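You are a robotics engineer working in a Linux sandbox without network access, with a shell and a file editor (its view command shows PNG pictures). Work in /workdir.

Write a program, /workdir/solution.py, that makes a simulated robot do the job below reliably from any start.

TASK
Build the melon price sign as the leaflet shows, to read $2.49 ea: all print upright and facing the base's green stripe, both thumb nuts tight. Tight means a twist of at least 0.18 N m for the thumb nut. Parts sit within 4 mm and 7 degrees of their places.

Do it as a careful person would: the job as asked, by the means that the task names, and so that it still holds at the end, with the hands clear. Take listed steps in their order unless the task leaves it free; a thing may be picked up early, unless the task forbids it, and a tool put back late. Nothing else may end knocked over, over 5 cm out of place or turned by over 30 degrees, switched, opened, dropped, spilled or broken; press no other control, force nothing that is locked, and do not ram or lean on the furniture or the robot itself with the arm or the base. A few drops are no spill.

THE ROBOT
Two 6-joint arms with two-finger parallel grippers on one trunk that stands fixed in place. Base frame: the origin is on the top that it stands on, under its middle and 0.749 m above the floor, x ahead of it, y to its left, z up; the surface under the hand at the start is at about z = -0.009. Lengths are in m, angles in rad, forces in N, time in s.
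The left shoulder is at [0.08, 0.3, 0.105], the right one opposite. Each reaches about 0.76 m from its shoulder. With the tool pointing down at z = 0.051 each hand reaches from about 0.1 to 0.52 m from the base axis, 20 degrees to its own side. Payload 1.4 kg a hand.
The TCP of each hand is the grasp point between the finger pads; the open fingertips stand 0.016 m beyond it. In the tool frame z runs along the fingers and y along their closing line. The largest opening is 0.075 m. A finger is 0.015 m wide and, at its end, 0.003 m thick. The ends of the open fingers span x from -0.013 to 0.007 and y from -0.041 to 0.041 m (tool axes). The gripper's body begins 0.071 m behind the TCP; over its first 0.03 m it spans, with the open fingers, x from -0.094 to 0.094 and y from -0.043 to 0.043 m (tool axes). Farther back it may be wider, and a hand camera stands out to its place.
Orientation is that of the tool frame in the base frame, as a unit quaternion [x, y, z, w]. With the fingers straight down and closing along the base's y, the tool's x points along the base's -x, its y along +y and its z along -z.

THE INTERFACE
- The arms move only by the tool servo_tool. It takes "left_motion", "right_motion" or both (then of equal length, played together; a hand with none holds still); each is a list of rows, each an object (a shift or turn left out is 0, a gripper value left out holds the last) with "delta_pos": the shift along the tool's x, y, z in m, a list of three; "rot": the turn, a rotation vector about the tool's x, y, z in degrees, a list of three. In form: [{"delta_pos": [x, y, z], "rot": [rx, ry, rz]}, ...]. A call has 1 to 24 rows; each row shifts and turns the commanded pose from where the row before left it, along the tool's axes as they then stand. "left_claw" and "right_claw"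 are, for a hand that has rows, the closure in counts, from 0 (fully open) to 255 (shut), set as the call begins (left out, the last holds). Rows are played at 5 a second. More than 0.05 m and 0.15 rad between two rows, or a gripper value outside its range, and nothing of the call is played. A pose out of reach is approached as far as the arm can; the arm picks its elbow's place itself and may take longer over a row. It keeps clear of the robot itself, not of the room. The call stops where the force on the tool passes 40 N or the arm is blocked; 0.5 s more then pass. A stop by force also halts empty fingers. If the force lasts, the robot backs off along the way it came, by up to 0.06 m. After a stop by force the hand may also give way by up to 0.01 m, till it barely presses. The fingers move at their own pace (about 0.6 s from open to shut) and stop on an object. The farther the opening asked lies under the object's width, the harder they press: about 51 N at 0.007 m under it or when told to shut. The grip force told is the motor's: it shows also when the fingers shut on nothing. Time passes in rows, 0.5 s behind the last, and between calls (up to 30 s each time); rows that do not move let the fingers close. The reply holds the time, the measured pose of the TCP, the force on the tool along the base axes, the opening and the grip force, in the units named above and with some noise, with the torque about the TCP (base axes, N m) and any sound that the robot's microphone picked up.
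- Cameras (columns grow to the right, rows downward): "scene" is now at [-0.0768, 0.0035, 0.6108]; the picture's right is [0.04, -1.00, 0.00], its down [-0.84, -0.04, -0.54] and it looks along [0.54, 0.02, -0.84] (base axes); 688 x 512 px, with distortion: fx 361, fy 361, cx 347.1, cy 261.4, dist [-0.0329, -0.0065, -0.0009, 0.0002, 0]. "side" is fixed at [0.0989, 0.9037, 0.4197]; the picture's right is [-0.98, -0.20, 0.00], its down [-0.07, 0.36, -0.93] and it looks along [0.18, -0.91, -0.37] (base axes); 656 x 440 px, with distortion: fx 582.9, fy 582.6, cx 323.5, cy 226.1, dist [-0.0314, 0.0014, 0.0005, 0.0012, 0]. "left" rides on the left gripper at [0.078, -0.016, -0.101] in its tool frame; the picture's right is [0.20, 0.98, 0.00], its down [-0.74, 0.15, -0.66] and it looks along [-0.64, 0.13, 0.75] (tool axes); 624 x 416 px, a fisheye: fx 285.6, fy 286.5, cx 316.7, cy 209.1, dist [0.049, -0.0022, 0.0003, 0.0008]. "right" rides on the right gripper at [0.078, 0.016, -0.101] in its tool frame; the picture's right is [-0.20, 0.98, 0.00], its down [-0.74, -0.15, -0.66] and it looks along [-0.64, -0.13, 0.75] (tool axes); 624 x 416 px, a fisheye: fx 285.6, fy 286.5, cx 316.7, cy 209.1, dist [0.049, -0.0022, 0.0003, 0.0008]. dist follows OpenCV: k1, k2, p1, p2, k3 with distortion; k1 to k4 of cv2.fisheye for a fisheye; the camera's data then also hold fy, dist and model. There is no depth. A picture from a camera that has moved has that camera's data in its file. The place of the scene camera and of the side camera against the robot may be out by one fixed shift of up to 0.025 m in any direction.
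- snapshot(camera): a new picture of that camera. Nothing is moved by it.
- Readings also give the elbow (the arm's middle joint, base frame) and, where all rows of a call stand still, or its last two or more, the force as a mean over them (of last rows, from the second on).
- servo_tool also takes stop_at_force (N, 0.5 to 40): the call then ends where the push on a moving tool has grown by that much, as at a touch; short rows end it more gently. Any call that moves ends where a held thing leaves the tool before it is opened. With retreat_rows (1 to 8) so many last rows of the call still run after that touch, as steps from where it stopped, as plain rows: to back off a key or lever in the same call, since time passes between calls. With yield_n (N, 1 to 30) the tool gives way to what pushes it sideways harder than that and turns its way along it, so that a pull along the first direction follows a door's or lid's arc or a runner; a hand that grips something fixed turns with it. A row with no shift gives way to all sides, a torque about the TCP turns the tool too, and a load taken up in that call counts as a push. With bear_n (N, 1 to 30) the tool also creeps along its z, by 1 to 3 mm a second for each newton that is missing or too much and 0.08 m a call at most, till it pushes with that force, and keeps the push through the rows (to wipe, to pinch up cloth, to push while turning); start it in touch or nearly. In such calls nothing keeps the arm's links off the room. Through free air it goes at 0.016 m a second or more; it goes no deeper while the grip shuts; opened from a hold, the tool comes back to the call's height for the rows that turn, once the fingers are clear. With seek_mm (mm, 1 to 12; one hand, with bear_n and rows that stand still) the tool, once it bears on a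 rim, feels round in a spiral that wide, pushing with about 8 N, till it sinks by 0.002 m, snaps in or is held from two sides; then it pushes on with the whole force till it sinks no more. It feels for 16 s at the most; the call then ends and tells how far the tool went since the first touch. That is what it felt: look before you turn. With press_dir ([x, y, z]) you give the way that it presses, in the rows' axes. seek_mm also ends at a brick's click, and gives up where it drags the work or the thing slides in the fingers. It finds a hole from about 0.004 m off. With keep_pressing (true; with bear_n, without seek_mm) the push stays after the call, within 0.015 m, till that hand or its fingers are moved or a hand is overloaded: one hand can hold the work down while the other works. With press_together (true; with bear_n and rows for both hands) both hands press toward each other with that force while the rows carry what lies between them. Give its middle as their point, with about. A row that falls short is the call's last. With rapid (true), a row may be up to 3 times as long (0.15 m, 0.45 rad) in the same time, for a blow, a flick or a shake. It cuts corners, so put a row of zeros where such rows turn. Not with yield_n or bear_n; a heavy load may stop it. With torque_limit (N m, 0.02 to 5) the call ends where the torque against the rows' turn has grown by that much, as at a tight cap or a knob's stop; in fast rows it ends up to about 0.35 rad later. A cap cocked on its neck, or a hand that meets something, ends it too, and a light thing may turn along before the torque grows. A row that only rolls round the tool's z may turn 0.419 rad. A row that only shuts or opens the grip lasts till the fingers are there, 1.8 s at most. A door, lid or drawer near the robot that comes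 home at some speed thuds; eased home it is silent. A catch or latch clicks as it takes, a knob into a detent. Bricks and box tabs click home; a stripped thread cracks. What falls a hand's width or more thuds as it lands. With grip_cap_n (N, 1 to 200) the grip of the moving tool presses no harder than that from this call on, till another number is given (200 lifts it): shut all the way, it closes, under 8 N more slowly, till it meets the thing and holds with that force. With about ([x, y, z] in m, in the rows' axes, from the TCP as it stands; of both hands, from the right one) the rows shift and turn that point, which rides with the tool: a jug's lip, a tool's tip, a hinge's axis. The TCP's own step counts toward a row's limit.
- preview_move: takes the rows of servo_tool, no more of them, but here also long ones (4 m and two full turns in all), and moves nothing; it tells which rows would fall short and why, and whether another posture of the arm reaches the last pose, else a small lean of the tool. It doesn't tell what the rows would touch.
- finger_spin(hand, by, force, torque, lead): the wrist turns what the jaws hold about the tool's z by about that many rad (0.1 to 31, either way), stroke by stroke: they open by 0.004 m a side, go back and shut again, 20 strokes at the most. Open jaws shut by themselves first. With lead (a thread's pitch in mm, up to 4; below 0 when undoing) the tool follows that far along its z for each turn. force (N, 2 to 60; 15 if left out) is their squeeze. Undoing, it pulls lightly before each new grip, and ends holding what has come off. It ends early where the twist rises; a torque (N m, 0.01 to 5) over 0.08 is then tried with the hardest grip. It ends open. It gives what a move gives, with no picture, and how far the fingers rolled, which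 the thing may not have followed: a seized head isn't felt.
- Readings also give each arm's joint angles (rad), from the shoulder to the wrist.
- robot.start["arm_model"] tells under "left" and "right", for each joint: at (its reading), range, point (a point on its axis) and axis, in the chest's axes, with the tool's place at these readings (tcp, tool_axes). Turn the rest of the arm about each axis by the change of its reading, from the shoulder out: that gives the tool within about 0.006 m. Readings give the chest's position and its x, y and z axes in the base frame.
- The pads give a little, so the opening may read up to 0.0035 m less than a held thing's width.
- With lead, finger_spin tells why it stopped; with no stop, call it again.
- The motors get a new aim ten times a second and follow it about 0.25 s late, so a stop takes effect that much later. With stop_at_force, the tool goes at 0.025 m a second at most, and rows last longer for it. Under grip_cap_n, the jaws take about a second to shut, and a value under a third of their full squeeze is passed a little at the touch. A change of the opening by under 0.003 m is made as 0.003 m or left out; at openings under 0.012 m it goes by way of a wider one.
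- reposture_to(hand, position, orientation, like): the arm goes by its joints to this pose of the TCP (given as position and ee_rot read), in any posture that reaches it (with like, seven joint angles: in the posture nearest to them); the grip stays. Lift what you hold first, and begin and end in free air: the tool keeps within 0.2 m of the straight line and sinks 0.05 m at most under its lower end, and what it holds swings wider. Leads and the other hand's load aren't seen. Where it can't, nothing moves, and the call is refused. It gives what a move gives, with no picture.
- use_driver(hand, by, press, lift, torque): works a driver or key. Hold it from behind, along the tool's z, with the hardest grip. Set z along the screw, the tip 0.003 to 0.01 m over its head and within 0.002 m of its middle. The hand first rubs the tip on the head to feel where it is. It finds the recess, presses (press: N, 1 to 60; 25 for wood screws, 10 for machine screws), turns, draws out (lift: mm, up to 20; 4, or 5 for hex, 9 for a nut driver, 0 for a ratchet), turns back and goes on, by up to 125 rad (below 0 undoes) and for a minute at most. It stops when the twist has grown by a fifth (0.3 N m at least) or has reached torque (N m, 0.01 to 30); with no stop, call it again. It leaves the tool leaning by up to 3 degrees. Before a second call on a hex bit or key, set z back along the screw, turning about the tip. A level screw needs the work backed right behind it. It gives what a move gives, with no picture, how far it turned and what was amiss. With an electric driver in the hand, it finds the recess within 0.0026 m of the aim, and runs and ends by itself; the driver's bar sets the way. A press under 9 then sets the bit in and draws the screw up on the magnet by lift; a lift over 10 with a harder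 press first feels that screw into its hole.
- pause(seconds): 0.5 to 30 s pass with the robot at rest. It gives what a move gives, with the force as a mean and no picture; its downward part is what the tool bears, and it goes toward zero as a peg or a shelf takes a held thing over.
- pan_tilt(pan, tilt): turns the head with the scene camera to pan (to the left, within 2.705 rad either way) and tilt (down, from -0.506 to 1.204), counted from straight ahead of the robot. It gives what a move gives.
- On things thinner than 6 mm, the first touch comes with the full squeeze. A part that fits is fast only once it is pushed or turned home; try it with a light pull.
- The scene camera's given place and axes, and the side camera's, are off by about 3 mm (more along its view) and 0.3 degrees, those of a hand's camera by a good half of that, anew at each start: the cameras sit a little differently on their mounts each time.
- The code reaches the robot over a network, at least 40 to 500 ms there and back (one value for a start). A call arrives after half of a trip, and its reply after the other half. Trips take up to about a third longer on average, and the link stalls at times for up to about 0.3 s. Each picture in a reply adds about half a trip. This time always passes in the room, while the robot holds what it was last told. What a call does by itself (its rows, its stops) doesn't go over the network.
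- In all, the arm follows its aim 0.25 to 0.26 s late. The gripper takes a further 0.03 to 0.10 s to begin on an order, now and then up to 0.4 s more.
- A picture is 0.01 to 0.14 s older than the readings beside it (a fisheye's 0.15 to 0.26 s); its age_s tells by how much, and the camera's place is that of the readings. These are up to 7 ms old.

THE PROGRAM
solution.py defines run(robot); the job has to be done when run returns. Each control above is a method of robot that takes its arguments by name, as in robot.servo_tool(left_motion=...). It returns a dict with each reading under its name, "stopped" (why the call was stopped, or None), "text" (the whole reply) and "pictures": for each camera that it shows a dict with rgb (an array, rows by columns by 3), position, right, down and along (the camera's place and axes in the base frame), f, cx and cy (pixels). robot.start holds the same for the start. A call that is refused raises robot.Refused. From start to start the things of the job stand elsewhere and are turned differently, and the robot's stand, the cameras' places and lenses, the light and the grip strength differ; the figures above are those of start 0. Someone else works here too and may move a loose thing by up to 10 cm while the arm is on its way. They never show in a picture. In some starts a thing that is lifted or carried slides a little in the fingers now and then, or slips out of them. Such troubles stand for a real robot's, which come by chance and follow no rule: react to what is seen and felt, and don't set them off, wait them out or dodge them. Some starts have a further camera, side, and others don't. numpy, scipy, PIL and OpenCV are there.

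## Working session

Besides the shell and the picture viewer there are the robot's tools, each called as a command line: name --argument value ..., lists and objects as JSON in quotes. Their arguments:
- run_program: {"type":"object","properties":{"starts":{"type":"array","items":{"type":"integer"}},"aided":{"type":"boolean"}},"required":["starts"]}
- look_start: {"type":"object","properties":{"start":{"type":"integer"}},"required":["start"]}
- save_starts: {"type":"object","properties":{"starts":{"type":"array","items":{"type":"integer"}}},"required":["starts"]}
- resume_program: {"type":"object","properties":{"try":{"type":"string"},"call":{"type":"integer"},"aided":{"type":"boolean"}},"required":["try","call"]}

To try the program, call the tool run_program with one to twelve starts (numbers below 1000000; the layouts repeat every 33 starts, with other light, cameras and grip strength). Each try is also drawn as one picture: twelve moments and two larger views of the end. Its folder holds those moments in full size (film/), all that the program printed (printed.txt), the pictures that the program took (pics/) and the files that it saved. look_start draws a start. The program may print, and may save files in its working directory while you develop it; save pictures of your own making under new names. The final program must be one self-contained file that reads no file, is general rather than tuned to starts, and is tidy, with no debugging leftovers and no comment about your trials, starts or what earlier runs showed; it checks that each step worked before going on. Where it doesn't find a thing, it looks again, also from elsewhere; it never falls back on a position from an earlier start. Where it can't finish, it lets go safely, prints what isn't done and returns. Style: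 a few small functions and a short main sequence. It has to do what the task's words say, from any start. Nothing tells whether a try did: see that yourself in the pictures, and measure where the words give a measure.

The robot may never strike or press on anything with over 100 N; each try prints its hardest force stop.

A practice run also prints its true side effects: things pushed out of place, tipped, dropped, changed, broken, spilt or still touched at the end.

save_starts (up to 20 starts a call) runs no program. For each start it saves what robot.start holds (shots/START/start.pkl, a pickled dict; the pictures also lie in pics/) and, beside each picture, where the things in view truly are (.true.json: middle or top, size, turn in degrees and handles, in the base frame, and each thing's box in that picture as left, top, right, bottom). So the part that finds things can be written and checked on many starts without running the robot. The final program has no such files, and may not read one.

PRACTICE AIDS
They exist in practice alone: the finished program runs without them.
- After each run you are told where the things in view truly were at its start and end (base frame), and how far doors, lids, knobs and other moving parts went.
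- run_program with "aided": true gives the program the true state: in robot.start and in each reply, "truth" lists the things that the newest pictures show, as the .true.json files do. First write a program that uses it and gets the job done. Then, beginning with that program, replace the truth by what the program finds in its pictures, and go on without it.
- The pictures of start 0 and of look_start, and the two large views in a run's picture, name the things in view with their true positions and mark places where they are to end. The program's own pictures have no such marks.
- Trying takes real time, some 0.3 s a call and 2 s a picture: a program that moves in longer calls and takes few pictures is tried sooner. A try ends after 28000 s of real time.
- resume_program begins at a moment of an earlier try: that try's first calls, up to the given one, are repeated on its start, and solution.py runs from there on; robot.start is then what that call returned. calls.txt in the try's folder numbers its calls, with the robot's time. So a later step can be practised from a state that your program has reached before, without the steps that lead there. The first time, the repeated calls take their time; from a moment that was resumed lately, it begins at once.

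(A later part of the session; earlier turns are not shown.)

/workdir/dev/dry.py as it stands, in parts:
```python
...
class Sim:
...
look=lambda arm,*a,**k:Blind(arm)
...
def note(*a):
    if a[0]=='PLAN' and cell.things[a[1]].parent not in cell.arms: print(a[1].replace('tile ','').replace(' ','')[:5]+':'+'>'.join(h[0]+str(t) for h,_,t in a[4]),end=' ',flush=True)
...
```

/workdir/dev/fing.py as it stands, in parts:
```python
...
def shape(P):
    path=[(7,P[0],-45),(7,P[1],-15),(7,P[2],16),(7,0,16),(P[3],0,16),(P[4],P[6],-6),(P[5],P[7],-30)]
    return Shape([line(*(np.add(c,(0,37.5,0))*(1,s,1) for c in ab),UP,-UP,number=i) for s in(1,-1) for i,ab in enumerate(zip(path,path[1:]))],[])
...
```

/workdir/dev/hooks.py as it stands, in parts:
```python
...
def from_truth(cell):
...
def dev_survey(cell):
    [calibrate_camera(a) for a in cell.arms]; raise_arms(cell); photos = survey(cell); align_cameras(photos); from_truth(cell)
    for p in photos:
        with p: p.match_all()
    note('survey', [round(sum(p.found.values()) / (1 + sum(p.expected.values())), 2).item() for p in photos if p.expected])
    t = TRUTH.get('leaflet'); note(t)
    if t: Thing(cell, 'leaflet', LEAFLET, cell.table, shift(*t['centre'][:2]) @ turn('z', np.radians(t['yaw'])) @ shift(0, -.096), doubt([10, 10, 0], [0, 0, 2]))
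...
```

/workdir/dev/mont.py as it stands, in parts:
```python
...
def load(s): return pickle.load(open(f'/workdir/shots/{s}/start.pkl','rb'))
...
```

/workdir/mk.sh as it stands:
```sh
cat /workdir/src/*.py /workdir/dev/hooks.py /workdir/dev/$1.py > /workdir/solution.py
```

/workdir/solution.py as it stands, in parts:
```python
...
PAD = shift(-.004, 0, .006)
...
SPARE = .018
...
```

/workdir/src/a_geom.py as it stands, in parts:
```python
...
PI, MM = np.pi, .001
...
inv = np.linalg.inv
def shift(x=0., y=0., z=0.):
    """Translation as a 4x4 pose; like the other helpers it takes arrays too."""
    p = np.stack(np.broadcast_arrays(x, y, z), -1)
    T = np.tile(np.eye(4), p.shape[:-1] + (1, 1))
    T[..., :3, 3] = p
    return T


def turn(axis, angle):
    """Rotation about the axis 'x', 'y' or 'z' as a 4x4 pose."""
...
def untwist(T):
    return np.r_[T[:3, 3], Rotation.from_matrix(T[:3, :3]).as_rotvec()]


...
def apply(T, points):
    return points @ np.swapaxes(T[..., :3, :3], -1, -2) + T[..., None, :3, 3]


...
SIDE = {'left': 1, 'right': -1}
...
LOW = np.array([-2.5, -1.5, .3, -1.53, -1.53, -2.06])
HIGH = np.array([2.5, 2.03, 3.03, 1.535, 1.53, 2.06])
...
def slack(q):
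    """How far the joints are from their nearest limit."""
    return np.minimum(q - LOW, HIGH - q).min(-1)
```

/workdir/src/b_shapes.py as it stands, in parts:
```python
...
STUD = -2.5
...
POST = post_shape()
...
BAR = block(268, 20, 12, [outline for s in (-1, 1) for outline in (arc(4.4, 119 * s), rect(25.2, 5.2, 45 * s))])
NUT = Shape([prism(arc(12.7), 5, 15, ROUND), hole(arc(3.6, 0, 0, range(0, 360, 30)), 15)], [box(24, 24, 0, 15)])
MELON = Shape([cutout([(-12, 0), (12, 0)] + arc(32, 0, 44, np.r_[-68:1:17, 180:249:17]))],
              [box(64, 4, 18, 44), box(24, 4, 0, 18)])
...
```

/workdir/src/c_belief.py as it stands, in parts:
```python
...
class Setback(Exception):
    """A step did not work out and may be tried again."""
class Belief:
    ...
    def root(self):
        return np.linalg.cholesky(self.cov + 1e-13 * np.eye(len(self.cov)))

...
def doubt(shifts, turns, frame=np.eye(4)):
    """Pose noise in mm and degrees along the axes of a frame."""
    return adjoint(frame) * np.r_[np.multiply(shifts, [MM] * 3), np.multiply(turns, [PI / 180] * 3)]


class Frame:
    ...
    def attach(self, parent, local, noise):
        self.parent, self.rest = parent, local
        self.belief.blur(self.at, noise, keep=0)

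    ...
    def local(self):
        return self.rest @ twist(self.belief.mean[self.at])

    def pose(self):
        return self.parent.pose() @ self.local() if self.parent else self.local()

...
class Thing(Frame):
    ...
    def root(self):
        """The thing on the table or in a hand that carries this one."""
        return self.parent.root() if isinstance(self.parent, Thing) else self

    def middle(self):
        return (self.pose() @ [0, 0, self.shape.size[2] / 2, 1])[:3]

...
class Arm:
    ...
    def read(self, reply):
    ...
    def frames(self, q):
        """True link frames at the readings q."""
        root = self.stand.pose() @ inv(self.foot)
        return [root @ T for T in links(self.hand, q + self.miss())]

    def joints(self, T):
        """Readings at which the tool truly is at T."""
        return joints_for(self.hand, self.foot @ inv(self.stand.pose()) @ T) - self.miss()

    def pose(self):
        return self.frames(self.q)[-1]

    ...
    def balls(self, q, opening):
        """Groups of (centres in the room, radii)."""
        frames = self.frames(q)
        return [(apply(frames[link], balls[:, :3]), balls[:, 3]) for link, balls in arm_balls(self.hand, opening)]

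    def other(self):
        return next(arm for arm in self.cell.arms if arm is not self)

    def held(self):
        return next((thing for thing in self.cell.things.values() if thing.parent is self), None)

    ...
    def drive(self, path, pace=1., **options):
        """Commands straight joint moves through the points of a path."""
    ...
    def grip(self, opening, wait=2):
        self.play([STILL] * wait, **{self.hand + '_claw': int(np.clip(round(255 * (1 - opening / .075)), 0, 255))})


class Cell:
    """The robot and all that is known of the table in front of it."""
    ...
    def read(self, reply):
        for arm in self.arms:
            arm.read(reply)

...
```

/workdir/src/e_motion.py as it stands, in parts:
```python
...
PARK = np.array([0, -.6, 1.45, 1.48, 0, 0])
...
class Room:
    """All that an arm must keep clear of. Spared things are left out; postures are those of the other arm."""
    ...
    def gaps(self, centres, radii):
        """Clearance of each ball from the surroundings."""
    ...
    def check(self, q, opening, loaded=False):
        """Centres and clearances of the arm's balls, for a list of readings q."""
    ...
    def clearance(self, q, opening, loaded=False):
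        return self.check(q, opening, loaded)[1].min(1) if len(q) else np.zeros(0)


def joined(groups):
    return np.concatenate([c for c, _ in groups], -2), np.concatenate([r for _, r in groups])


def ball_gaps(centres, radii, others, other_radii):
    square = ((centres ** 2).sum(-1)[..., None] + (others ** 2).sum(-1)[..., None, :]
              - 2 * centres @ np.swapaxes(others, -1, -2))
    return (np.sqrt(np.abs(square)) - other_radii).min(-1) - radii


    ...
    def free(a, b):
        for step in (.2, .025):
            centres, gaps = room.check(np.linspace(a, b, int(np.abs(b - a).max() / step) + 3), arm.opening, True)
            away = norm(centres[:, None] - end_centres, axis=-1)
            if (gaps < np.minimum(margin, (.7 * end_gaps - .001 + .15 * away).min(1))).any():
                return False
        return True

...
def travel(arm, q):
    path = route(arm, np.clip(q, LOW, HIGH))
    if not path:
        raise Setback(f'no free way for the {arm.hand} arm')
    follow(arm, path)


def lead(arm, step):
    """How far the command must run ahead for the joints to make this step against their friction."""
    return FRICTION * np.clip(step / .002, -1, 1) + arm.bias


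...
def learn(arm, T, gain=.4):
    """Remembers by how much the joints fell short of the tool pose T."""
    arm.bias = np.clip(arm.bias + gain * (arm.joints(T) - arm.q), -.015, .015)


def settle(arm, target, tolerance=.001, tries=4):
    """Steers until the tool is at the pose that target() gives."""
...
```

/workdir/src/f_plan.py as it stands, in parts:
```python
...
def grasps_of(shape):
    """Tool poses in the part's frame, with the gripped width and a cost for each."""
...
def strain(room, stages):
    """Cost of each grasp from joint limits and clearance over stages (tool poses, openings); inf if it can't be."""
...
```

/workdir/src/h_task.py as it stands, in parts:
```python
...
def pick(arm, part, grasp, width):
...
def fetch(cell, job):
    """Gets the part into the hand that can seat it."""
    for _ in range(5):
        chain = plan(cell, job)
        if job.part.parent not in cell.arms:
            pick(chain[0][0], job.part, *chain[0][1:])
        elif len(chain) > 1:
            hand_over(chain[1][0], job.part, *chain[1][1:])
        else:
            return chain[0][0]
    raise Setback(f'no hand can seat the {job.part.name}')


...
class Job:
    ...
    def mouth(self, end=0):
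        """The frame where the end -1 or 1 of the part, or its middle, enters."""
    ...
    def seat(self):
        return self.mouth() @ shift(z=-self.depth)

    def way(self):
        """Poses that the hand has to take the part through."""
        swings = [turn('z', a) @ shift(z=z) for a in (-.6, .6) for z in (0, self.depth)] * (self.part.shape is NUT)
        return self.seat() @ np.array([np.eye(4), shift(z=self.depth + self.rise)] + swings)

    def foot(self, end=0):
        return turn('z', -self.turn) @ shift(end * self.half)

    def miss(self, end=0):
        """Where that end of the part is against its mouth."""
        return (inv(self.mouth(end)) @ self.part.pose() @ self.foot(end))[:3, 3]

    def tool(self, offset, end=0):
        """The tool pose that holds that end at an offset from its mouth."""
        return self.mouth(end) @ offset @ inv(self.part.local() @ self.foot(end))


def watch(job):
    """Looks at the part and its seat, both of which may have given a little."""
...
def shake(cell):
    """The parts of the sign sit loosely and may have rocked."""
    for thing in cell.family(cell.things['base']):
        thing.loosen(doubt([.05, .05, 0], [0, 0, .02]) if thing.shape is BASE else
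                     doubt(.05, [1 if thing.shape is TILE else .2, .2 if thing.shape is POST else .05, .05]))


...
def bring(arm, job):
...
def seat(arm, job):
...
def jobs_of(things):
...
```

```bash
cd /workdir && ./ed <<'E'
@@ f sub
STANDOFF = shift(z=-.04)
==
STANDOFFS = np.array([PAD @ shift(z=-back) @ turn('y', lean) @ inv(PAD)
                      for back in (.04, .03, .02) for lean in (0, -.15, .15, -.3, .3)] + [shift(z=-.012)])
STANDOFF = STANDOFFS[0]
LIFT = .035
@@ f sub
LIFT = .035


def viewpoints
==
def viewpoints
@@ f sub
for x in (-45, 0, 45) for z in (11, 15)],
==
for x in (-45, 0, 45) for z in (11, 15)] + [(-85, 12, 2), (85, 12, 2)],
@@ f sub
(-50, 12, .8), (50, 12, .8)]
==
(-50, 12, .8), (50, 12, .8), (-85, 12, 3), (85, 12, 3)]
@@ f sub
MELON: [(0, 28, 0),
==
MELON: [(0, 28, 0), (0, 35, .3), (0, 20, .3),
@@ f sub
spare > .035,
==
spare > .025,
@@ f span
def handling_cost(
==
def meeting_places
==
def handling_cost(arm, part, way, poses, widths):
    """Cost of each grasp for taking the part along a way of poses, the last of which is a wish only."""
    room, tools = Room(arm, [part], postures=[]), way[0] @ poses
    stages = [(T @ poses, widths) for T in way[:-1]] + [(tools @ T, widths + SPARE) for T in (np.eye(4), STANDOFFS[-1])]
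    wishes = [(way[-1] @ poses, widths), (tools @ STANDOFF, widths + SPARE)]
    return strain(room, stages) + np.minimum(strain(room, wishes), 6) / 2 + np.arccos(np.clip(-tools[:, 2, 2], -1, 1)) ** 2


def first_possible(arm, tools):
    """The number of the first tool pose that the arm can take, else of the last."""
    q = arm.joints(tools[:-1])
    return np.argmax(np.r_[(slack(q) > .02) & (Room(arm).clearance(q, arm.opening) > .002), True])


def above(arm, T, low, high):
    """The tool pose T raised as far as the arm can within the limits."""
    tools = shift(z=np.linspace(high, low, 8)) @ T
    return tools[first_possible(arm, tools)]


@@ f span
def plan(
==
    across = 
==
def plan(cell, job):
    """The cheapest chain of (arm, grasp, width) from where the part is to its seat; it also chooses job.turn."""
    part, (poses, widths, costs) = job.part, grasps_of(job.part.shape)
    holder = part.parent if part.parent in cell.arms else None
    if holder:
        poses, widths, costs = np.r_[poses, [inv(part.local())]], np.r_[widths, holder.opening], np.r_[costs, 0]
    begin, finish, way_up = [], [], shift(z=np.array([0, .022 if part.shape is POST else .015, LIFT])) @ part.pose()
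    for arm in cell.arms:
        finish.append([handling_cost(arm, part, job.way() @ turn('z', a), poses, widths) + costs for a in job.turns])
        begin.append(np.r_[np.full(len(poses) - 1, np.inf), 0 if arm is holder else np.inf] if holder else
                     handling_cost(arm, part, way_up, poses, widths) + costs)
    begin, turns, finish = np.array(begin), np.argmin(finish, 1), np.min(finish, 1)
    cost, chain = (begin + finish).min(), [np.unravel_index(np.argmin(begin + finish), begin.shape)]
    for allowance in (7, 18, 20, 24, 30):
        if cost > begin.min() + finish.min() + allowance:
            cost, chain = min((cost, chain), chain_of_hands(cell, poses, widths, begin, finish, job.chain))
    if not np.isfinite(cost):
        raise Setback(f'no grasp for the {part.name}')
    job.turn, job.chain = job.turns[turns[chain[-1]]], [k for _, k in chain[1:]]
    return [(cell.arms[side], poses[k], widths[k]) for side, k in chain]


def chain_of_hands(cell, poses, widths, begin, finish, favourites):
    """Shortest way over hand-overs among some of the grasps; returns its cost and a list of (side, grasp number)."""
    chosen = [np.unique([*np.argsort(begin[side])[:60], *np.argsort(finish[side])[:60], *favourites,
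                         *cell.random.choice(len(poses), 90)]) for side in (0, 1)]
@@ f sub
cost = 5 + (np
==
cost = 7 + (np
@@ e span
    trees = [[[arm.q]], [[goal]]]
==
    for attempt
==
    trees = [[[arm.q]], [[goal]]]
    for tree in trees:
        T = arm.frames(tree[0][0])[-1]
        for way_out in (T @ shift(z=-ESCAPE), shift(z=ESCAPE) @ T, T @ shift(ESCAPE, 0, -ESCAPE), T @ shift(-ESCAPE, 0, -ESCAPE)):
            path = tree[0]
            for via in np.clip(arm.joints(way_out), LOW, HIGH):
                if free(path[-1], via):
                    path = path + [via]
                    tree.append(path)
@@ e sub
MAST =
==
ESCAPE = np.array([.025, .06, .12])
MAST =
@@ e span
def park(arm):
==
def steer
==
def make_way(arm, postures):
    """Parks the arm high up and clear of the postures that the other arm is going to take."""
    parks = PARK + np.outer([0, .5, 1, -.5, 1.4], [SIDE[arm.hand], 0, 0, 0, 0, 0])
    parks[:, 5] = 0 if arm.held() else arm.q[5]
    theirs = joined([group for q in postures for group in arm.other().balls(q, .075)])
    room = np.minimum(ball_gaps(*joined(arm.balls(parks, .075)[2:]), *theirs).min(1), .09)
    best = parks[np.argmax(room - (Room(arm, postures=[]).clearance(parks, .075) < .03))]
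    if np.abs(arm.q - best).max() > .1:
        travel(arm, best)


@@ h span
def take_hold(
==
    note('GRIP'
==
def take_hold(arm, part, grasp, width):
    """Goes to the part, closes in on it by sight and grips it."""
    arm.grip(width + SPARE, wait=2)
    standoff = STANDOFFS[first_possible(arm, part.pose() @ grasp @ STANDOFFS)]
    travel(arm, arm.joints(part.pose() @ grasp @ standoff))
    for _ in range(2):
        look(arm)
        settle(arm, lambda: part.pose() @ grasp @ standoff, .002)
    steer(arm, part.pose() @ grasp @ STANDOFFS[-1])
    look(arm)
    settle(arm, lambda: part.pose() @ grasp)
    arm.grip(0, wait=4)
@@ h sub
        arm.grip(width + SPARE)
        steer(arm, arm.pose() @ STANDOFF)
==
        let_go(arm, width)
@@ h span
    park(arm.other())
    arm.grip(width + SPARE, wait=1)
==
    look(arm)


def hand_over
==
    make_way(arm.other(), [arm.joints(part.pose() @ grasp @ STANDOFF)])
    take_hold(arm, part, grasp, width)
    for T in (shift(z=.008) @ arm.pose(), above(arm, arm.pose(), .018, LIFT)):
        steer(arm, T, pace=.15)
@@ h span
    park(arm)
==
def fetch
==
    meeting = giver.joints(hold[np.argmin(cost)])
    make_way(arm, [meeting])
    travel(giver, meeting)
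    look(giver)
    take_hold(arm, part, grasp, width)
    let_go(giver, giver.opening)
    look(arm)


def let_go(arm, width):
    arm.grip(width + SPARE, wait=3)
    steer(arm, arm.pose() @ STANDOFFS[first_possible(arm, arm.pose() @ STANDOFFS)])


@@ h sub
self.turn, self.long, self.cameras = 0, half > .1, []
==
self.turn, self.long, self.cameras, self.chain = 0, half > .1, [], []
@@ h sub
[np.eye(4), shift(z=self.depth + self.rise)] + swings)
==
[np.eye(4), *swings, shift(z=self.depth + .009), shift(z=self.depth + self.rise)])
@@ h span
    park(arm.other())
    travel(arm, arm.joints(job.tool(shift(z=job.rise))))
==
    first = 
==
    make_way(arm.other(), [arm.joints(job.tool(shift(z=z))) for z in (0, job.rise)])
    travel(arm, arm.joints(above(arm, job.tool(np.eye(4)), .01, job.rise)))
    job.cameras = [arm]
    watch(job)
    settle(arm, lambda: above(arm, job.tool(np.eye(4)), .01, job.rise), .002)
@@ h sub
MM, .011, rise=.014,
==
MM, .011,
E
cd dev; cat > dryall.sh <<'E'
(python3 dry.py "$1[::2]" > /tmp/dry0.txt 2>&1) & python3 dry.py "$1[1::2]" > /tmp/dry1.txt 2>&1; wait
cat /tmp/dry0.txt /tmp/dry1.txt | grep -o "^[0-9][0-9]* \|!!.*\|.*Error.*" | sed "s/array//g; s/\['fetch', 'plan', 'plan'\]//" | tr '\n' ' ' | sed 's/!!/\n!!/g'
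E
sh dryall.sh "[4,8,14,24,2,9,13,15,21,1]"
```

```text
4  TypeError: let_go() missing 1 required positional argument: 'width' 8  TypeError: let_go() missing 1 required positional argument: 'width' 
```

```bash
cd /workdir && ./ed <<'E'
@@ f sub
    for allowance in (7, 18, 20, 24, 30):
==
    for allowance in (7, 18, 20, 24, 30) * (part.shape is not NUT):
@@ f sub
    if not np.isfinite(cost):
        raise
==
    if part.shape in (NUT, BAR) and cost > begin.min() + finish.min() + 25 * (1 + job.relays):
        side, k = np.unravel_index(np.argmin(begin), begin.shape)
        return [(cell.arms[side], poses[k], widths[k]), cell.table]
    if not np.isfinite(cost):
        raise
@@ h sub
self.cameras, self.chain = 0, half > .1, [], []
==
self.cameras, self.chain, self.relays = 0, half > .1, [], [], 0
@@ h span
def fetch(
==
# ---------------------------------------------------------------- seating
==
def put_down(arm):
    """Sets the held part on a free patch of the table, if possible where both arms reach it."""
    cell, part, room = arm.cell, arm.held(), Room(arm, postures=[])
    x, y, yaw = cell.random.uniform([.14, -.5, -PI], [.5, .5, PI], (3000, 3)).T
    spots = cell.table.pose() @ shift(x, y) @ turn('z', yaw)
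    tools, openings = spots @ inv(part.local()), np.full(len(spots), arm.opening + SPARE)
    cost = strain(room, [(shift(z=z) @ tools, openings) for z in (.004, LIFT)])
    room.poses, room.halves = room.poses[1:], room.halves[1:]
    space = room.gaps(apply(spots, part.shape.points), 0).min(1)
    cost += np.where(space > .015, .3 / np.clip(space, .015, .1), np.inf)
    cost += sum(40 * np.maximum(np.hypot(x - .06, y - .3 * s) - .42, 0) for s in SIDE.values())
    if not np.isfinite(cost.min()):
        raise Setback(f'no room to put down the {part.name}')
    spot, tool = spots[np.argmin(cost)], tools[np.argmin(cost)]
    make_way(arm.other(), [arm.joints(tool)])
    travel(arm, arm.joints(shift(z=LIFT) @ tool))
    settle(arm, lambda: shift(z=.006) @ tool, .002)
    steer(arm, shift(z=-.003) @ tool, pace=.1)
    part.attach(cell.table, inv(cell.table.pose()) @ spot, doubt([3, 3, 0], [0, 0, 2]))
    let_go(arm, arm.opening)
    look(arm)


def fetch(cell, job):
    """Gets the part into the hand that can seat it."""
    for _ in range(8):
        (arm, *grip), *rest = plan(cell, job)
        if job.part.parent is not arm:
            pick(arm, job.part, *grip)
        elif not rest:
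            return arm
        elif rest[0] is cell.table:
            job.relays += 1
            put_down(arm)
        else:
            hand_over(arm.other(), job.part, *rest[0][1:])
    raise Setback(f'no hand can seat the {job.part.name}')


@@ h sub
    let_go(arm)
    for _ in range(9):
==
    let_go(arm, arm.opening)
    for _ in range(9):
@@ hooks.py sub
for a, G, w in c], time
==
for a, G, w in c[:1 if c[-1] is cell.table else 9]] + [('T', 0, '')] * (c[-1] is cell.table), time
E
cat > dev/m1.py <<'E'
def swing_range(arm, job):
    angles, room = np.radians(np.arange(-70, 71, 5)), Room(arm, [job.part])
    q = [arm.joints(job.tool(shift(z=z) @ turn('z', angles))) for z in (.003, -job.depth)]
    blocked = np.any([(slack(some) < .04) | (room.clearance(some, .04) < .001) for some in q], 0)
    return max(angles[blocked & (angles < 0)], default=-1.3) + .09, min(angles[blocked & (angles > 0)], default=1.3) - .09
def swing(arm, centre, grasp, angles, pace=1, **options):
    q = arm.joints(centre @ turn('z', np.linspace(*angles, int(abs(angles[1] - angles[0]) / .12 / pace) + 2)) @ grasp)
    try: arm.drive(np.clip(q[1:] + lead(arm, np.diff(q, axis=0)), LOW, HIGH), **options)
    except Setback as e: return str(e)
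def nuts_truth(cell):
    f = open('shots.pkl', 'rb')
    while f.peek(1): t = pickle.load(f)[2]
    return [(x['centre'], x['yaw'], x['tilt']) for x in t if x['name'] == 'thumb nut' and x['centre'][2] > .1 or x['name'] == 'sign base']
def nut_test(arm, job):
    cell, nut = arm.cell, job.part
    bring(arm, job)
    for _ in range(3):
        steer(arm, job.tool(shift(z=.003))); learn(arm, job.tool(shift(z=.003))); watch(job)
    for h in (.001, -.001, -.003, -.005, -.007):
        steer(arm, job.tool(shift(z=h))); learn(arm, job.tool(shift(z=job.miss()[2]))); watch(job); note('H', h * 1000, nuts_truth(cell))
    low, high = swing_range(arm, job); note('range', low, high)
    grasp = inv(nut.local() @ job.foot()); post = job.marks[0][0]; a = 0
    for k in range(45):
        centre = job.mouth() @ shift(z=job.miss()[2] - .001)
        stop = swing(arm, centre, grasp, (a, low), torque_limit=.3)
        note('STROKE', k, stop, job.miss() * 1000, cell.last[arm.hand + '_contact_force'], cell.last[arm.hand + '_wrist_torque'], arm.opening * 1000)
        a = untwist(inv(centre) @ arm.pose() @ inv(grasp))[5]
        if k < 2: watch(job); note(nuts_truth(cell))
        nut.attach(post, shift(STUD * MM, 0, .166 + job.miss()[2]), doubt([.5, .5, 1], [1, 1, 0]))
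        arm.grip(.04, wait=2); swing(arm, centre, grasp, (a, high)); a = high
        for _ in range(9): shake(cell)
        watch(job); note(nuts_truth(cell))
        settle(arm, lambda: job.mouth() @ shift(z=job.miss()[2]) @ turn('z', high) @ grasp, .0015, 2)
        arm.grip(0, wait=3)
        if arm.opening < .015: return note('lost')
        nut.attach(arm, inv(arm.pose()) @ nut.pose(), doubt(1, 1))
def run(robot):
    import traceback
    cell = begin(robot); dev_survey(cell); J = jobs_of(cell.things)
    for job in J[:2] + J[5:]:
        try: (nut_test if job.part.shape is NUT else seat)(fetch(cell, job), job)
        except Exception as e: print(job.part.name, e); note(traceback.format_exc()); return
E
sh mk.sh m1; cd dev; sh dryall.sh "[4,8,14,24,2,9,13,15,21,1]"
```

```text
4  14  2  
!! melon topper no grasp for the melon topper [[[-53, -30], []], [[], []]]  13  21  
!! melon topper no grasp for the melon topper [[[-53, -35], [-60, 53]], [[], []]]  8  24  
!! origin strip no free way for the left arm (([-0.3, -0.3,  2. ,  1.2,  0.1,  0.3]), ([-1.4,  0.4,  1.6,  1.3,  0. , -0.2]), ([-1.1, 30.5]), ([26, 39]), 77) ['fetch', 'pick', 'take_hold', 'take_hold', 'travel'] 
!! name panel no free way for the left arm (([-0. , -0.6,  1.5,  1.5,  0. ,  0. ]), ([-1. , -0.3,  2.6, -1.2,  0.1, -1.1]), ([45.4,  9. ]), ([14, 29]), 77) ['fetch', 'hand_over', 'take_hold', 'take_hold', 'travel'] 9  15  
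!! origin strip no grasp for the origin strip [[[], []], [[-45, -10], [-45, 40]]]  1  
```

```bash
cd /workdir && ./ed <<'E'
@@ e sub
def steer(
==
def open_to(arm, opening):
    """Sets the opening of the empty hand, after withdrawing it if something is near the fingers."""
    if min(Room(arm).clearance(arm.q[None], w)[0] for w in np.linspace(arm.opening, opening, 4)) < .005:
        make_way(arm, [arm.other().q])
    if abs(arm.opening - opening) > .002:
        arm.grip(opening, wait=2)


def steer(
@@ f sub
    arm.grip(.075, wait=1)
==
    open_to(arm, .075)
@@ h sub
    arm.grip(width + SPARE, wait=2)
==
    open_to(arm, width + SPARE)
E
sh mk.sh m1; cd dev; cat > t3.py <<'E'
import sys; sys.argv=['','[]']
exec(open('/workdir/dev/dry.py').read())
def why(arm,part,way):
    poses,widths,_=grasps_of(part.shape);room=Room(arm,[part],postures=[])
    q=[arm.joints(T@poses) for T in way]+[arm.joints(way[0]@poses@STANDOFFS[-1])];s=np.min([slack(x) for x in q],0)
    G=np.min([room.check(x,widths[0]+SPARE)[1] for x in q],0)
    for k in np.argsort(-np.minimum(s/10,G.min(1)))[:4]: print(arm.hand,(poses[k]@PAD)[[0,2],3]*1000,np.degrees(np.arctan2(poses[k,2,0],-poses[k,2,2])).round(),'slack %.3f gap %.1f'%(s[k],G[k].min()*1000),G[k].argmin(),q[0][k])
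for n in (2,21,15):
    cell=Cell(Sim(n));cell.read(cell.robot.start);from_truth(cell);J=jobs_of(cell.things);b=cell.things['base'];print(n,{k:t.middle()[:2].round(2).tolist() for k,t in cell.things.items() if t.root() is t})
    for job in J[:12 if n!=15 else 7]: job.part.attach(b,inv(b.pose())@job.seat(),doubt(1,1))
    for a in cell.arms:
        if n!=15: why(a,J[12].part,J[12].way()[:-1])
        else: why(a,J[7].part,shift(z=np.array([0,.015]))@J[7].part.pose())
E
python3 t3.py
```

```text
2 {'base': [0.34, -0.18], 'cross bar': [0.49, -0.55], 'nut 1': [0.45, -0.27], 'nut 2': [0.18, -0.17], 'tile holder': [0.25, 0.09], 'post holder': [0.47, 0.04], 'panel holder': [0.35, -0.55], 'origin strip': [0.17, -0.43]}
left [ 0. 35.] -75.0 slack 0.960 gap 17.9 25 [-0.8  0.2  1.9 -0.2 -0.6 -0.2]
left [ 0. 35.] -68.0 slack 1.002 gap 17.5 25 [-0.9  0.2  1.8  0.  -0.5 -0.2]
left [ 0. 35.] -60.0 slack 1.054 gap 17.2 38 [-0.9  0.3  1.6  0.3 -0.5 -0.3]
left [ 0. 35.] -53.0 slack 0.920 gap 17.0 25 [-0.9  0.3  1.4  0.5 -0.4 -0.3]
right [-20.  34.] 40.0 slack 0.143 gap 14.9 63 [ 0.1  0.1  1.7  1.3  0.7 -1.5]
right [-20.  34.] 35.0 slack 0.122 gap 16.7 26 [ 0.2  0.1  1.7  1.3  0.6 -1.6]
right [-20.  34.] -45.0 slack 0.122 gap 15.9 38 [0.3 0.1 1.6 1.3 0.8 1.4]
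right [-20.  34.] -40.0 slack 0.105 gap 15.9 25 [0.3 0.1 1.5 1.4 0.7 1.3]
21 {'base': [0.29, -0.21], 'cross bar': [0.42, -0.54], 'nut 1': [0.4, -0.17], 'nut 2': [0.19, -0.18], 'tile holder': [0.19, 0.09], 'post holder': [0.48, 0.0], 'panel holder': [0.15, -0.5]}
left [ 0. 35.] -75.0 slack 0.835 gap 17.9 38 [-0.9  0.2  1.9 -0.2 -0.7 -0.2]
left [ 0. 35.] -68.0 slack 0.888 gap 17.5 38 [-0.9  0.2  1.7  0.1 -0.6 -0.3]
left [ 0. 35.] -60.0 slack 0.951 gap 17.2 25 [-1.   0.3  1.6  0.3 -0.6 -0.4]
left [ 0. 35.] -53.0 slack 0.866 gap 17.0 25 [-1.   0.4  1.4  0.6 -0.5 -0.4]
right [ 0. 35.] -40.0 slack 0.173 gap 16.9 38 [ 0.3 -0.2  1.8  1.3  0.7  1.2]
right [-20.  34.] 30.0 slack 0.168 gap 16.7 26 [ 0.1 -0.2  1.9  1.3  0.5 -1.8]
right [-20.  34.] 35.0 slack 0.201 gap 16.7 26 [ 0.1 -0.2  2.   1.3  0.6 -1.7]
right [-20.  34.] -30.0 slack 0.167 gap 16.1 25 [ 0.4 -0.1  1.7  1.3  0.5  1. ]
15 {'base': [0.3, -0.1], 'cross bar': [0.17, -0.21], 'nut 1': [0.25, 0.07], 'nut 2': [0.13, 0.02], 'tile holder': [0.24, 0.22], 'post holder': [0.38, 0.19], 'panel holder': [0.36, -0.4], 'origin strip': [0.63, -0.34]}
left [85. 12.] -35.0 slack -0.064 gap -6.5 54 [-0.7  1.4  0.2  1.2 -0.5 -0.9]
left [45. 15.] -35.0 slack -0.064 gap -6.9 54 [-0.7  1.4  0.2  1.1 -0.5 -0.9]
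left [45. 11.] -35.0 slack -0.064 gap -7.3 54 [-0.7  1.4  0.2  1.1 -0.5 -0.9]
left [-45.  15.] -30.0 slack -0.064 gap -7.3 54 [-0.8  1.4  0.2  1.1 -0.4 -0.8]
right [85. 12.] 35.0 slack -0.064 gap -1.9 28 [-0.2  1.4  0.2  1.5  0.6 -1.5]
right [85. 12.] 20.0 slack -0.064 gap -2.1 28 [-0.1  1.4  0.2  1.5  0.3 -1.6]
right [85. 12.] 25.0 slack -0.064 gap -2.1 28 [-0.1  1.4  0.2  1.5  0.4 -1.6]
right [85. 12.] 30.0 slack -0.064 gap -2.1 28 [-0.1  1.4  0.2  1.5  0.5 -1.6]
```

```bash
cd /workdir && ./ed <<'E'
@@ h sub
    job.part.attach(host, inv(host.pose()) @ job.seat() @ turn('z', job.turn), doubt(1, 1))
==
    job.part.attach(host, inv(host.pose()) @ job.seat(), doubt(1, 1))
    job.turn = 0
E
sh mk.sh m1; cd dev; python3 dry.py [6]
```

```text
6 $:l-10 2.:r-15>l-120>r-15 4:l-10 9:l-10 ea:l-5 post1:l-25 post2:l-25 origi:r-10 namep:r-25 cross:r-20 nut1:r-20 nut2:l-20 melon:l-15>r160>l-40 start:l-20 sim 902 s, cpu 39 s
```

```bash
cd /workdir && wc -l src/*.py dev/*.py && cat src/a_geom.py src/b_shapes.py
```

```text
    97 src/a_geom.py
   150 src/b_shapes.py
   206 src/c_belief.py
   264 src/d_vision.py
   158 src/e_motion.py
   171 src/f_plan.py
   284 src/h_task.py
    13 dev/a9.py
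    34 dev/ba.py
    13 dev/cov.py
    46 dev/dry.py
    18 dev/ed.py
    15 dev/f0.py
    21 dev/fing.py
    12 dev/fr.py
    81 dev/hooks.py
    31 dev/k1.py
    49 dev/ke.py
    15 dev/ke2.py
    17 dev/kin0.py
    16 dev/lay.py
    42 dev/lib.py
    42 dev/m1.py
    21 dev/m2.py
    28 dev/mont.py
    14 dev/n1.py
    19 dev/o.py
    43 dev/p1.py
    62 dev/p2.py
    27 dev/p3.py
    38 dev/p4.py
    26 dev/p5.py
    41 dev/p6.py
    32 dev/reach.py
     7 dev/s1.py
    23 dev/shape.py
    14 dev/show.py
    11 dev/t1.py
    17 dev/t2.py
    13 dev/t3.py
   137 dev/v0.py
  2368 total
import collections
import itertools

import cv2
import numpy as np
from scipy.spatial.transform import Rotation

# ---------------------------------------------------------------- geometry

PI, MM = np.pi, .001
norm = np.linalg.norm
inv = np.linalg.inv


def shift(x=0., y=0., z=0.):
    """Translation as a 4x4 pose; like the other helpers it takes arrays too."""
    p = np.stack(np.broadcast_arrays(x, y, z), -1)
    T = np.tile(np.eye(4), p.shape[:-1] + (1, 1))
    T[..., :3, 3] = p
    return T


def turn(axis, angle):
    """Rotation about the axis 'x', 'y' or 'z' as a 4x4 pose."""
    i, j = {'x': (1, 2), 'y': (2, 0), 'z': (0, 1)}[axis]
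    T = np.tile(np.eye(4), np.shape(angle) + (1, 1))
    T[..., i, i] = T[..., j, j] = np.cos(angle)
    T[..., j, i] = np.sin(angle)
    T[..., i, j] = -T[..., j, i]
    return T


def twist(d):
    """Pose from a shift and a rotation vector."""
    T = np.eye(4)
    T[:3, 3], T[:3, :3] = d[:3], cv2.Rodrigues(np.array(d[3:], float))[0]
    return T


def untwist(T):
    return np.r_[T[:3, 3], Rotation.from_matrix(T[:3, :3]).as_rotvec()]


def adjoint(T):
    """Carries small twists from the frame T into the frame that T is given in."""
    A = np.zeros((6, 6))
    x, y, z = T[:3, 3]
    A[:3, :3] = A[3:, 3:] = T[:3, :3]
    A[:3, 3:] = np.array([[0, -z, y], [z, 0, -x], [-y, x, 0]]) @ T[:3, :3]
    return A


def apply(T, points):
    return points @ np.swapaxes(T[..., :3, :3], -1, -2) + T[..., None, :3, 3]


# ---------------------------------------------------------------- arm kinematics

SIDE = {'left': 1, 'right': -1}
DOWN = np.diag([-1., 1, -1, 1])
LOW = np.array([-2.5, -1.5, .3, -1.53, -1.53, -2.06])
HIGH = np.array([2.5, 2.03, 3.03, 1.535, 1.53, 2.06])


def links(hand, q):
    """Frames of the six links and of the tool for joint angles q."""
    T = [shift(.06, .3 * SIDE[hand], .064) @ turn('z', q[..., 0])]
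    for step in (shift(.02, 0, .041) @ turn('y', q[..., 1]),
                 shift(z=.264) @ turn('y', q[..., 2] - PI / 2),
                 shift(.245, 0, .06) @ turn('y', q[..., 3] - PI / 2),
                 shift(z=-.074) @ turn('x', q[..., 4]),
                 shift(z=-.035) @ turn('z', q[..., 5]),
                 shift(-.044, 0, -.1313) @ DOWN):
        T.append(T[-1] @ step)
    return T


def joints_for(hand, T):
    """Joint angles that put the tool at T; out of reach they lie beyond the limits."""
    wrist = (T @ [-.044, 0, -.1663, 1])[..., :3] - [.06, .3 * SIDE[hand], .105]
    pan = np.arctan2(wrist[..., 1], wrist[..., 0])
    M = turn('z', -pan) @ T @ DOWN
    pitch = np.arctan2(M[..., 0, 2], M[..., 2, 2])
    r = np.hypot(wrist[..., 0], wrist[..., 1]) - .02 + .074 * np.sin(pitch)
    z = wrist[..., 2] + .074 * np.cos(pitch)
    upper, fore = .264, np.hypot(.245, .06)
    bend = np.arccos(np.clip((r * r + z * z - upper ** 2 - fore ** 2) / (2 * upper * fore), -1, 1))
    shoulder = np.arctan2(r, z) - np.arctan2(fore * np.sin(bend), upper + fore * np.cos(bend))
    elbow = bend + np.arctan2(.06, .245)
    return np.stack([pan, shoulder, elbow, pitch + PI - shoulder - elbow,
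                     -np.arcsin(np.clip(M[..., 1, 2], -1, 1)),
                     np.arctan2(M[..., 1, 0], M[..., 1, 1])], -1)


def slack(q):
    """How far the joints are from their nearest limit."""
    return np.minimum(q - LOW, HIGH - q).min(-1)


def beads(a, b, radius, count):
    """A row of balls (x, y, z, radius), given in mm."""
    return np.c_[np.linspace(a, b, count), np.full(count, radius)] * MM


def finger_balls(depths):
    """Balls that fill a finger at these distances from its tip."""
    radii = np.interp(depths, [0, 31, 61], [1.4, 4.5, 11])
    return np.vstack([beads((7 - r, r, 16 - d), (1.3 * r - 5 - .88 * d, r, 16 - d), r, 2 + (d > 10))
                      for d, r in zip(depths, radii)])


FINGER = [finger_balls([1.5, 7, 13, 21, 31]),
          np.vstack([finger_balls([32, 44, 58]), beads((-6, 15, -57), (-82, 14, -61), 15, 4)])]
LIMBS = [(0, beads((0, 0, -40), (15, 0, 40), 52, 3)),
         (1, beads((0, 0, 50), (0, 0, 264), 42, 5)),
         (2, beads((30, 0, 45), (190, 0, 60), 42, 4)),
         (3, np.vstack([beads((0, 0, 0), (62, 0, -74), 42, 3), beads((0, 0, -74), (0, 0, -74), 38, 1)])),
         (6, beads((-44, 0, -115), (-44, 0, -140), 36, 2)),
         (6, np.vstack([beads((-12, y, -85), (-80, y, -88), 22, 3) for y in (-26, 26)])),
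         (6, beads((10, 0, -115), (55, 0, -112), 16, 3))]


def arm_balls(hand, opening):
    """The arm as convex groups of balls: a list of (link, balls)."""
    camera = np.array([[85, -17 * SIDE[hand], -109, 20]]) * MM
    return LIMBS + [(6, camera)] + [(6, (balls + [0, opening / 2, 0, 0]) * [1, s, 1, 1]) for balls in FINGER for s in (1, -1)]


# ---------------------------------------------------------------- shapes (mm)
# A part's origin is the middle of its foot; x runs along it, z up, the print faces -y.

SHARP, HOLE, ROUND = range(3)
UP = np.array([0, 0, 1.])
EDGE_NUMBERS = itertools.count()


def line(a, b, face, other_face, kind=SHARP, number=None):
    """Samples of an edge: point, step to the next, the two face normals, kind, edge number."""
    a, b = np.array(a, float) * MM, np.array(b, float) * MM
    n = max(1, round(norm(b - a) / .0015))
    rest = np.r_[(b - a) / n, face, other_face, kind, next(EDGE_NUMBERS) if number is None else number]
    return np.c_[a + (np.arange(n)[:, None] + .5) / n * (b - a), np.tile(rest, (n, 1))]


def rect(w, d, x=0, y=0):
    return [(x + i * w / 2, y + j * d / 2) for i, j in ((-1, -1), (1, -1), (1, 1), (-1, 1))]


def arc(r, x=0, y=0, angles=range(0, 360, 20)):
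    return [(x + r * np.cos(t), y + r * np.sin(t)) for t in np.radians(angles)]


def prism(outline, low, high, kind=SHARP, foot=True):
    """Edges of an upright prism with an anticlockwise outline."""
    corners = np.array(outline, float)
    sides = np.roll(corners, -1, 0) - corners
    normals = np.c_[sides[:, 1], -sides[:, 0], 0 * sides[:, 0]] / norm(sides, axis=1)[:, None]
    edges = []
    for i, (a, b) in enumerate(zip(corners, corners + sides)):
        edges += [line([*a, high], [*b, high], normals[i], UP),
                  line([*a, low], [*a, high], normals[i], normals[i - 1], kind)]
        edges += [line([*a, low], [*b, low], normals[i], -UP)] * foot
    return np.vstack(edges)


def tapered(w, d, h, lead_in):
    """Edges of a block whose foot narrows by lead_in: in width, in depth, and over what height."""
    dx, dy, rise = lead_in
    upper, lower = np.c_[rect(w, d), [rise] * 4], np.c_[rect(w - 2 * dx, d - 2 * dy), [0] * 4]
    sides = np.array([(0, -1, 0), (1, 0, 0), (0, 1, 0), (-1, 0, 0)])
    slopes = sides - np.outer([dy, dx, dy, dx], UP) / rise
    return np.vstack([prism(rect(w, d), rise, h, foot=False)] + [
        edge for i in range(4) for edge in (line(upper[i], upper[i - 3], sides[i], slopes[i]),
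                                            line(lower[i], lower[i - 3], slopes[i], -UP))])


def hole(outline, z):
    return np.vstack([line([*a, z], [*b, z], UP, UP, HOLE) for a, b in zip(outline, outline[1:] + outline[:1])])


def moved(edges, rotation):
    return np.c_[apply(rotation, edges[:, :12].reshape(-1, 3)).reshape(-1, 12), edges[:, 12:]]


def cutout(outline):
    """Edges of a standing 4 mm sheet."""
    return moved(prism(outline, -2, 2, ROUND), turn('x', PI / 2))


def box(w, d, low, high, x=0, y=0):
    return np.array([x, y, (low + high) / 2, w / 2, d / 2, (high - low) / 2]) * MM


class Shape:
    """Edges to look for, and boxes (middle, half size) that hide and obstruct."""

    def __init__(self, edges, boxes):
        self.edges, self.boxes = np.vstack(edges), np.array(boxes)
        self.size = np.ptp(self.edges[:, :3], axis=0)
        cells = np.unique(np.round(self.edges[:, :3] / .012), axis=0, return_index=True)[1]
        self.points = self.edges[cells, :3]


def block(w, d, h, holes=()):
    return Shape([prism(rect(w, d), 0, h)] + [hole(outline, h) for outline in holes], [box(w, d, 0, h)])


def plate(w, d, h):
    return Shape([tapered(w, d, h, (2, d / 4, 3))], [box(w, d, 0, h)])


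def post_shape():
    grooved = [(-12, -9), (12, -9), (12, -2.8), (5, -2.8), (5, 2.8), (12, 2.8), (12, 9), (-12, 9)]
    lower = tapered(24, 18, 76.5, (2.5, 2.5, 5))
    return Shape([lower[lower[:, 2] < .0764], prism(grooved, 76.5, 143, foot=False),
                  prism(arc(2.5, STUD, 0, range(0, 360, 36)), 143, 166, ROUND, foot=False)],
                 [box(24, 18, 0, 76.5), box(17, 18, 0, 143, -3.5), box(5, 5, 143, 166, STUD)]
                 + [box(24, 6.2, 0, 143, 0, y) for y in (-5.9, 5.9)])


def star_outline():
    rays = [arc(24 if angle % 30 else 28, 0, 39.5, [angle])[0] for angle in range(-60, 241, 15)]
    return [(-12, 0), (12, 0)] + rays


FINGER_OUTLINE = np.array([(7, 59.2, -45), (7, 46.4, -15), (7, 40, 16), (7, 37.5, 16), (-4.9, 37.5, 16),
                           (-23.8, 37.8, -6), (-45.7, 39.5, -30)])
OPEN_FINGERS = Shape([line(a * [1, s, 1], b * [1, s, 1], UP, -UP)
                      for a, b in zip(FINGER_OUTLINE, FINGER_OUTLINE[1:]) for s in (1, -1)], [])
STUD = -2.5
BASE = block(274, 90, 24, [rect(38.6, 6.7, 41 * i) for i in range(-2, 3)] + [rect(25.2, 19.5, x) for x in (-116, 116)])
TILE = plate(37, 5, 68)
POST = post_shape()
STRIP = plate(220.4, 4, 18)
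PANEL = plate(220.4, 4, 47)
BAR = block(268, 20, 12, [outline for s in (-1, 1) for outline in (arc(4.4, 119 * s), rect(25.2, 5.2, 45 * s))])
NUT = Shape([prism(arc(12.7), 5, 15, ROUND), hole(arc(3.6, 0, 0, range(0, 360, 30)), 15)], [box(24, 24, 0, 15)])
MELON = Shape([cutout([(-12, 0), (12, 0)] + arc(32, 0, 44, np.r_[-68:1:17, 180:249:17]))],
              [box(64, 4, 18, 44), box(24, 4, 0, 18)])
STAR = Shape([cutout(star_outline())], [box(54, 4, 15, 67), box(24, 4, 0, 15)])
TILE_HOLDER = Shape([prism(rect(220, 110), 0, 17.7), prism(rect(220, 41, 0, 34.5), 17.7, 50, foot=False)],
                    [box(220, 110, 0, 17.7), box(220, 41, 0, 50, 0, 34.5)])
POST_HOLDER = block(280, 60, 24)
PANEL_HOLDER = block(170, 90, 14)
LEAFLET = Shape([moved(prism(rect(420, 315, 0, 157.5), -1, 0), turn('x', 1.))],
                [box(420, 200 - y, 0, 1.56 * y + 45, 0, 100 + y / 2) for y in range(0, 160, 30)]
                + [box(3000, 100, 0, 1000, 0, 250)])
```

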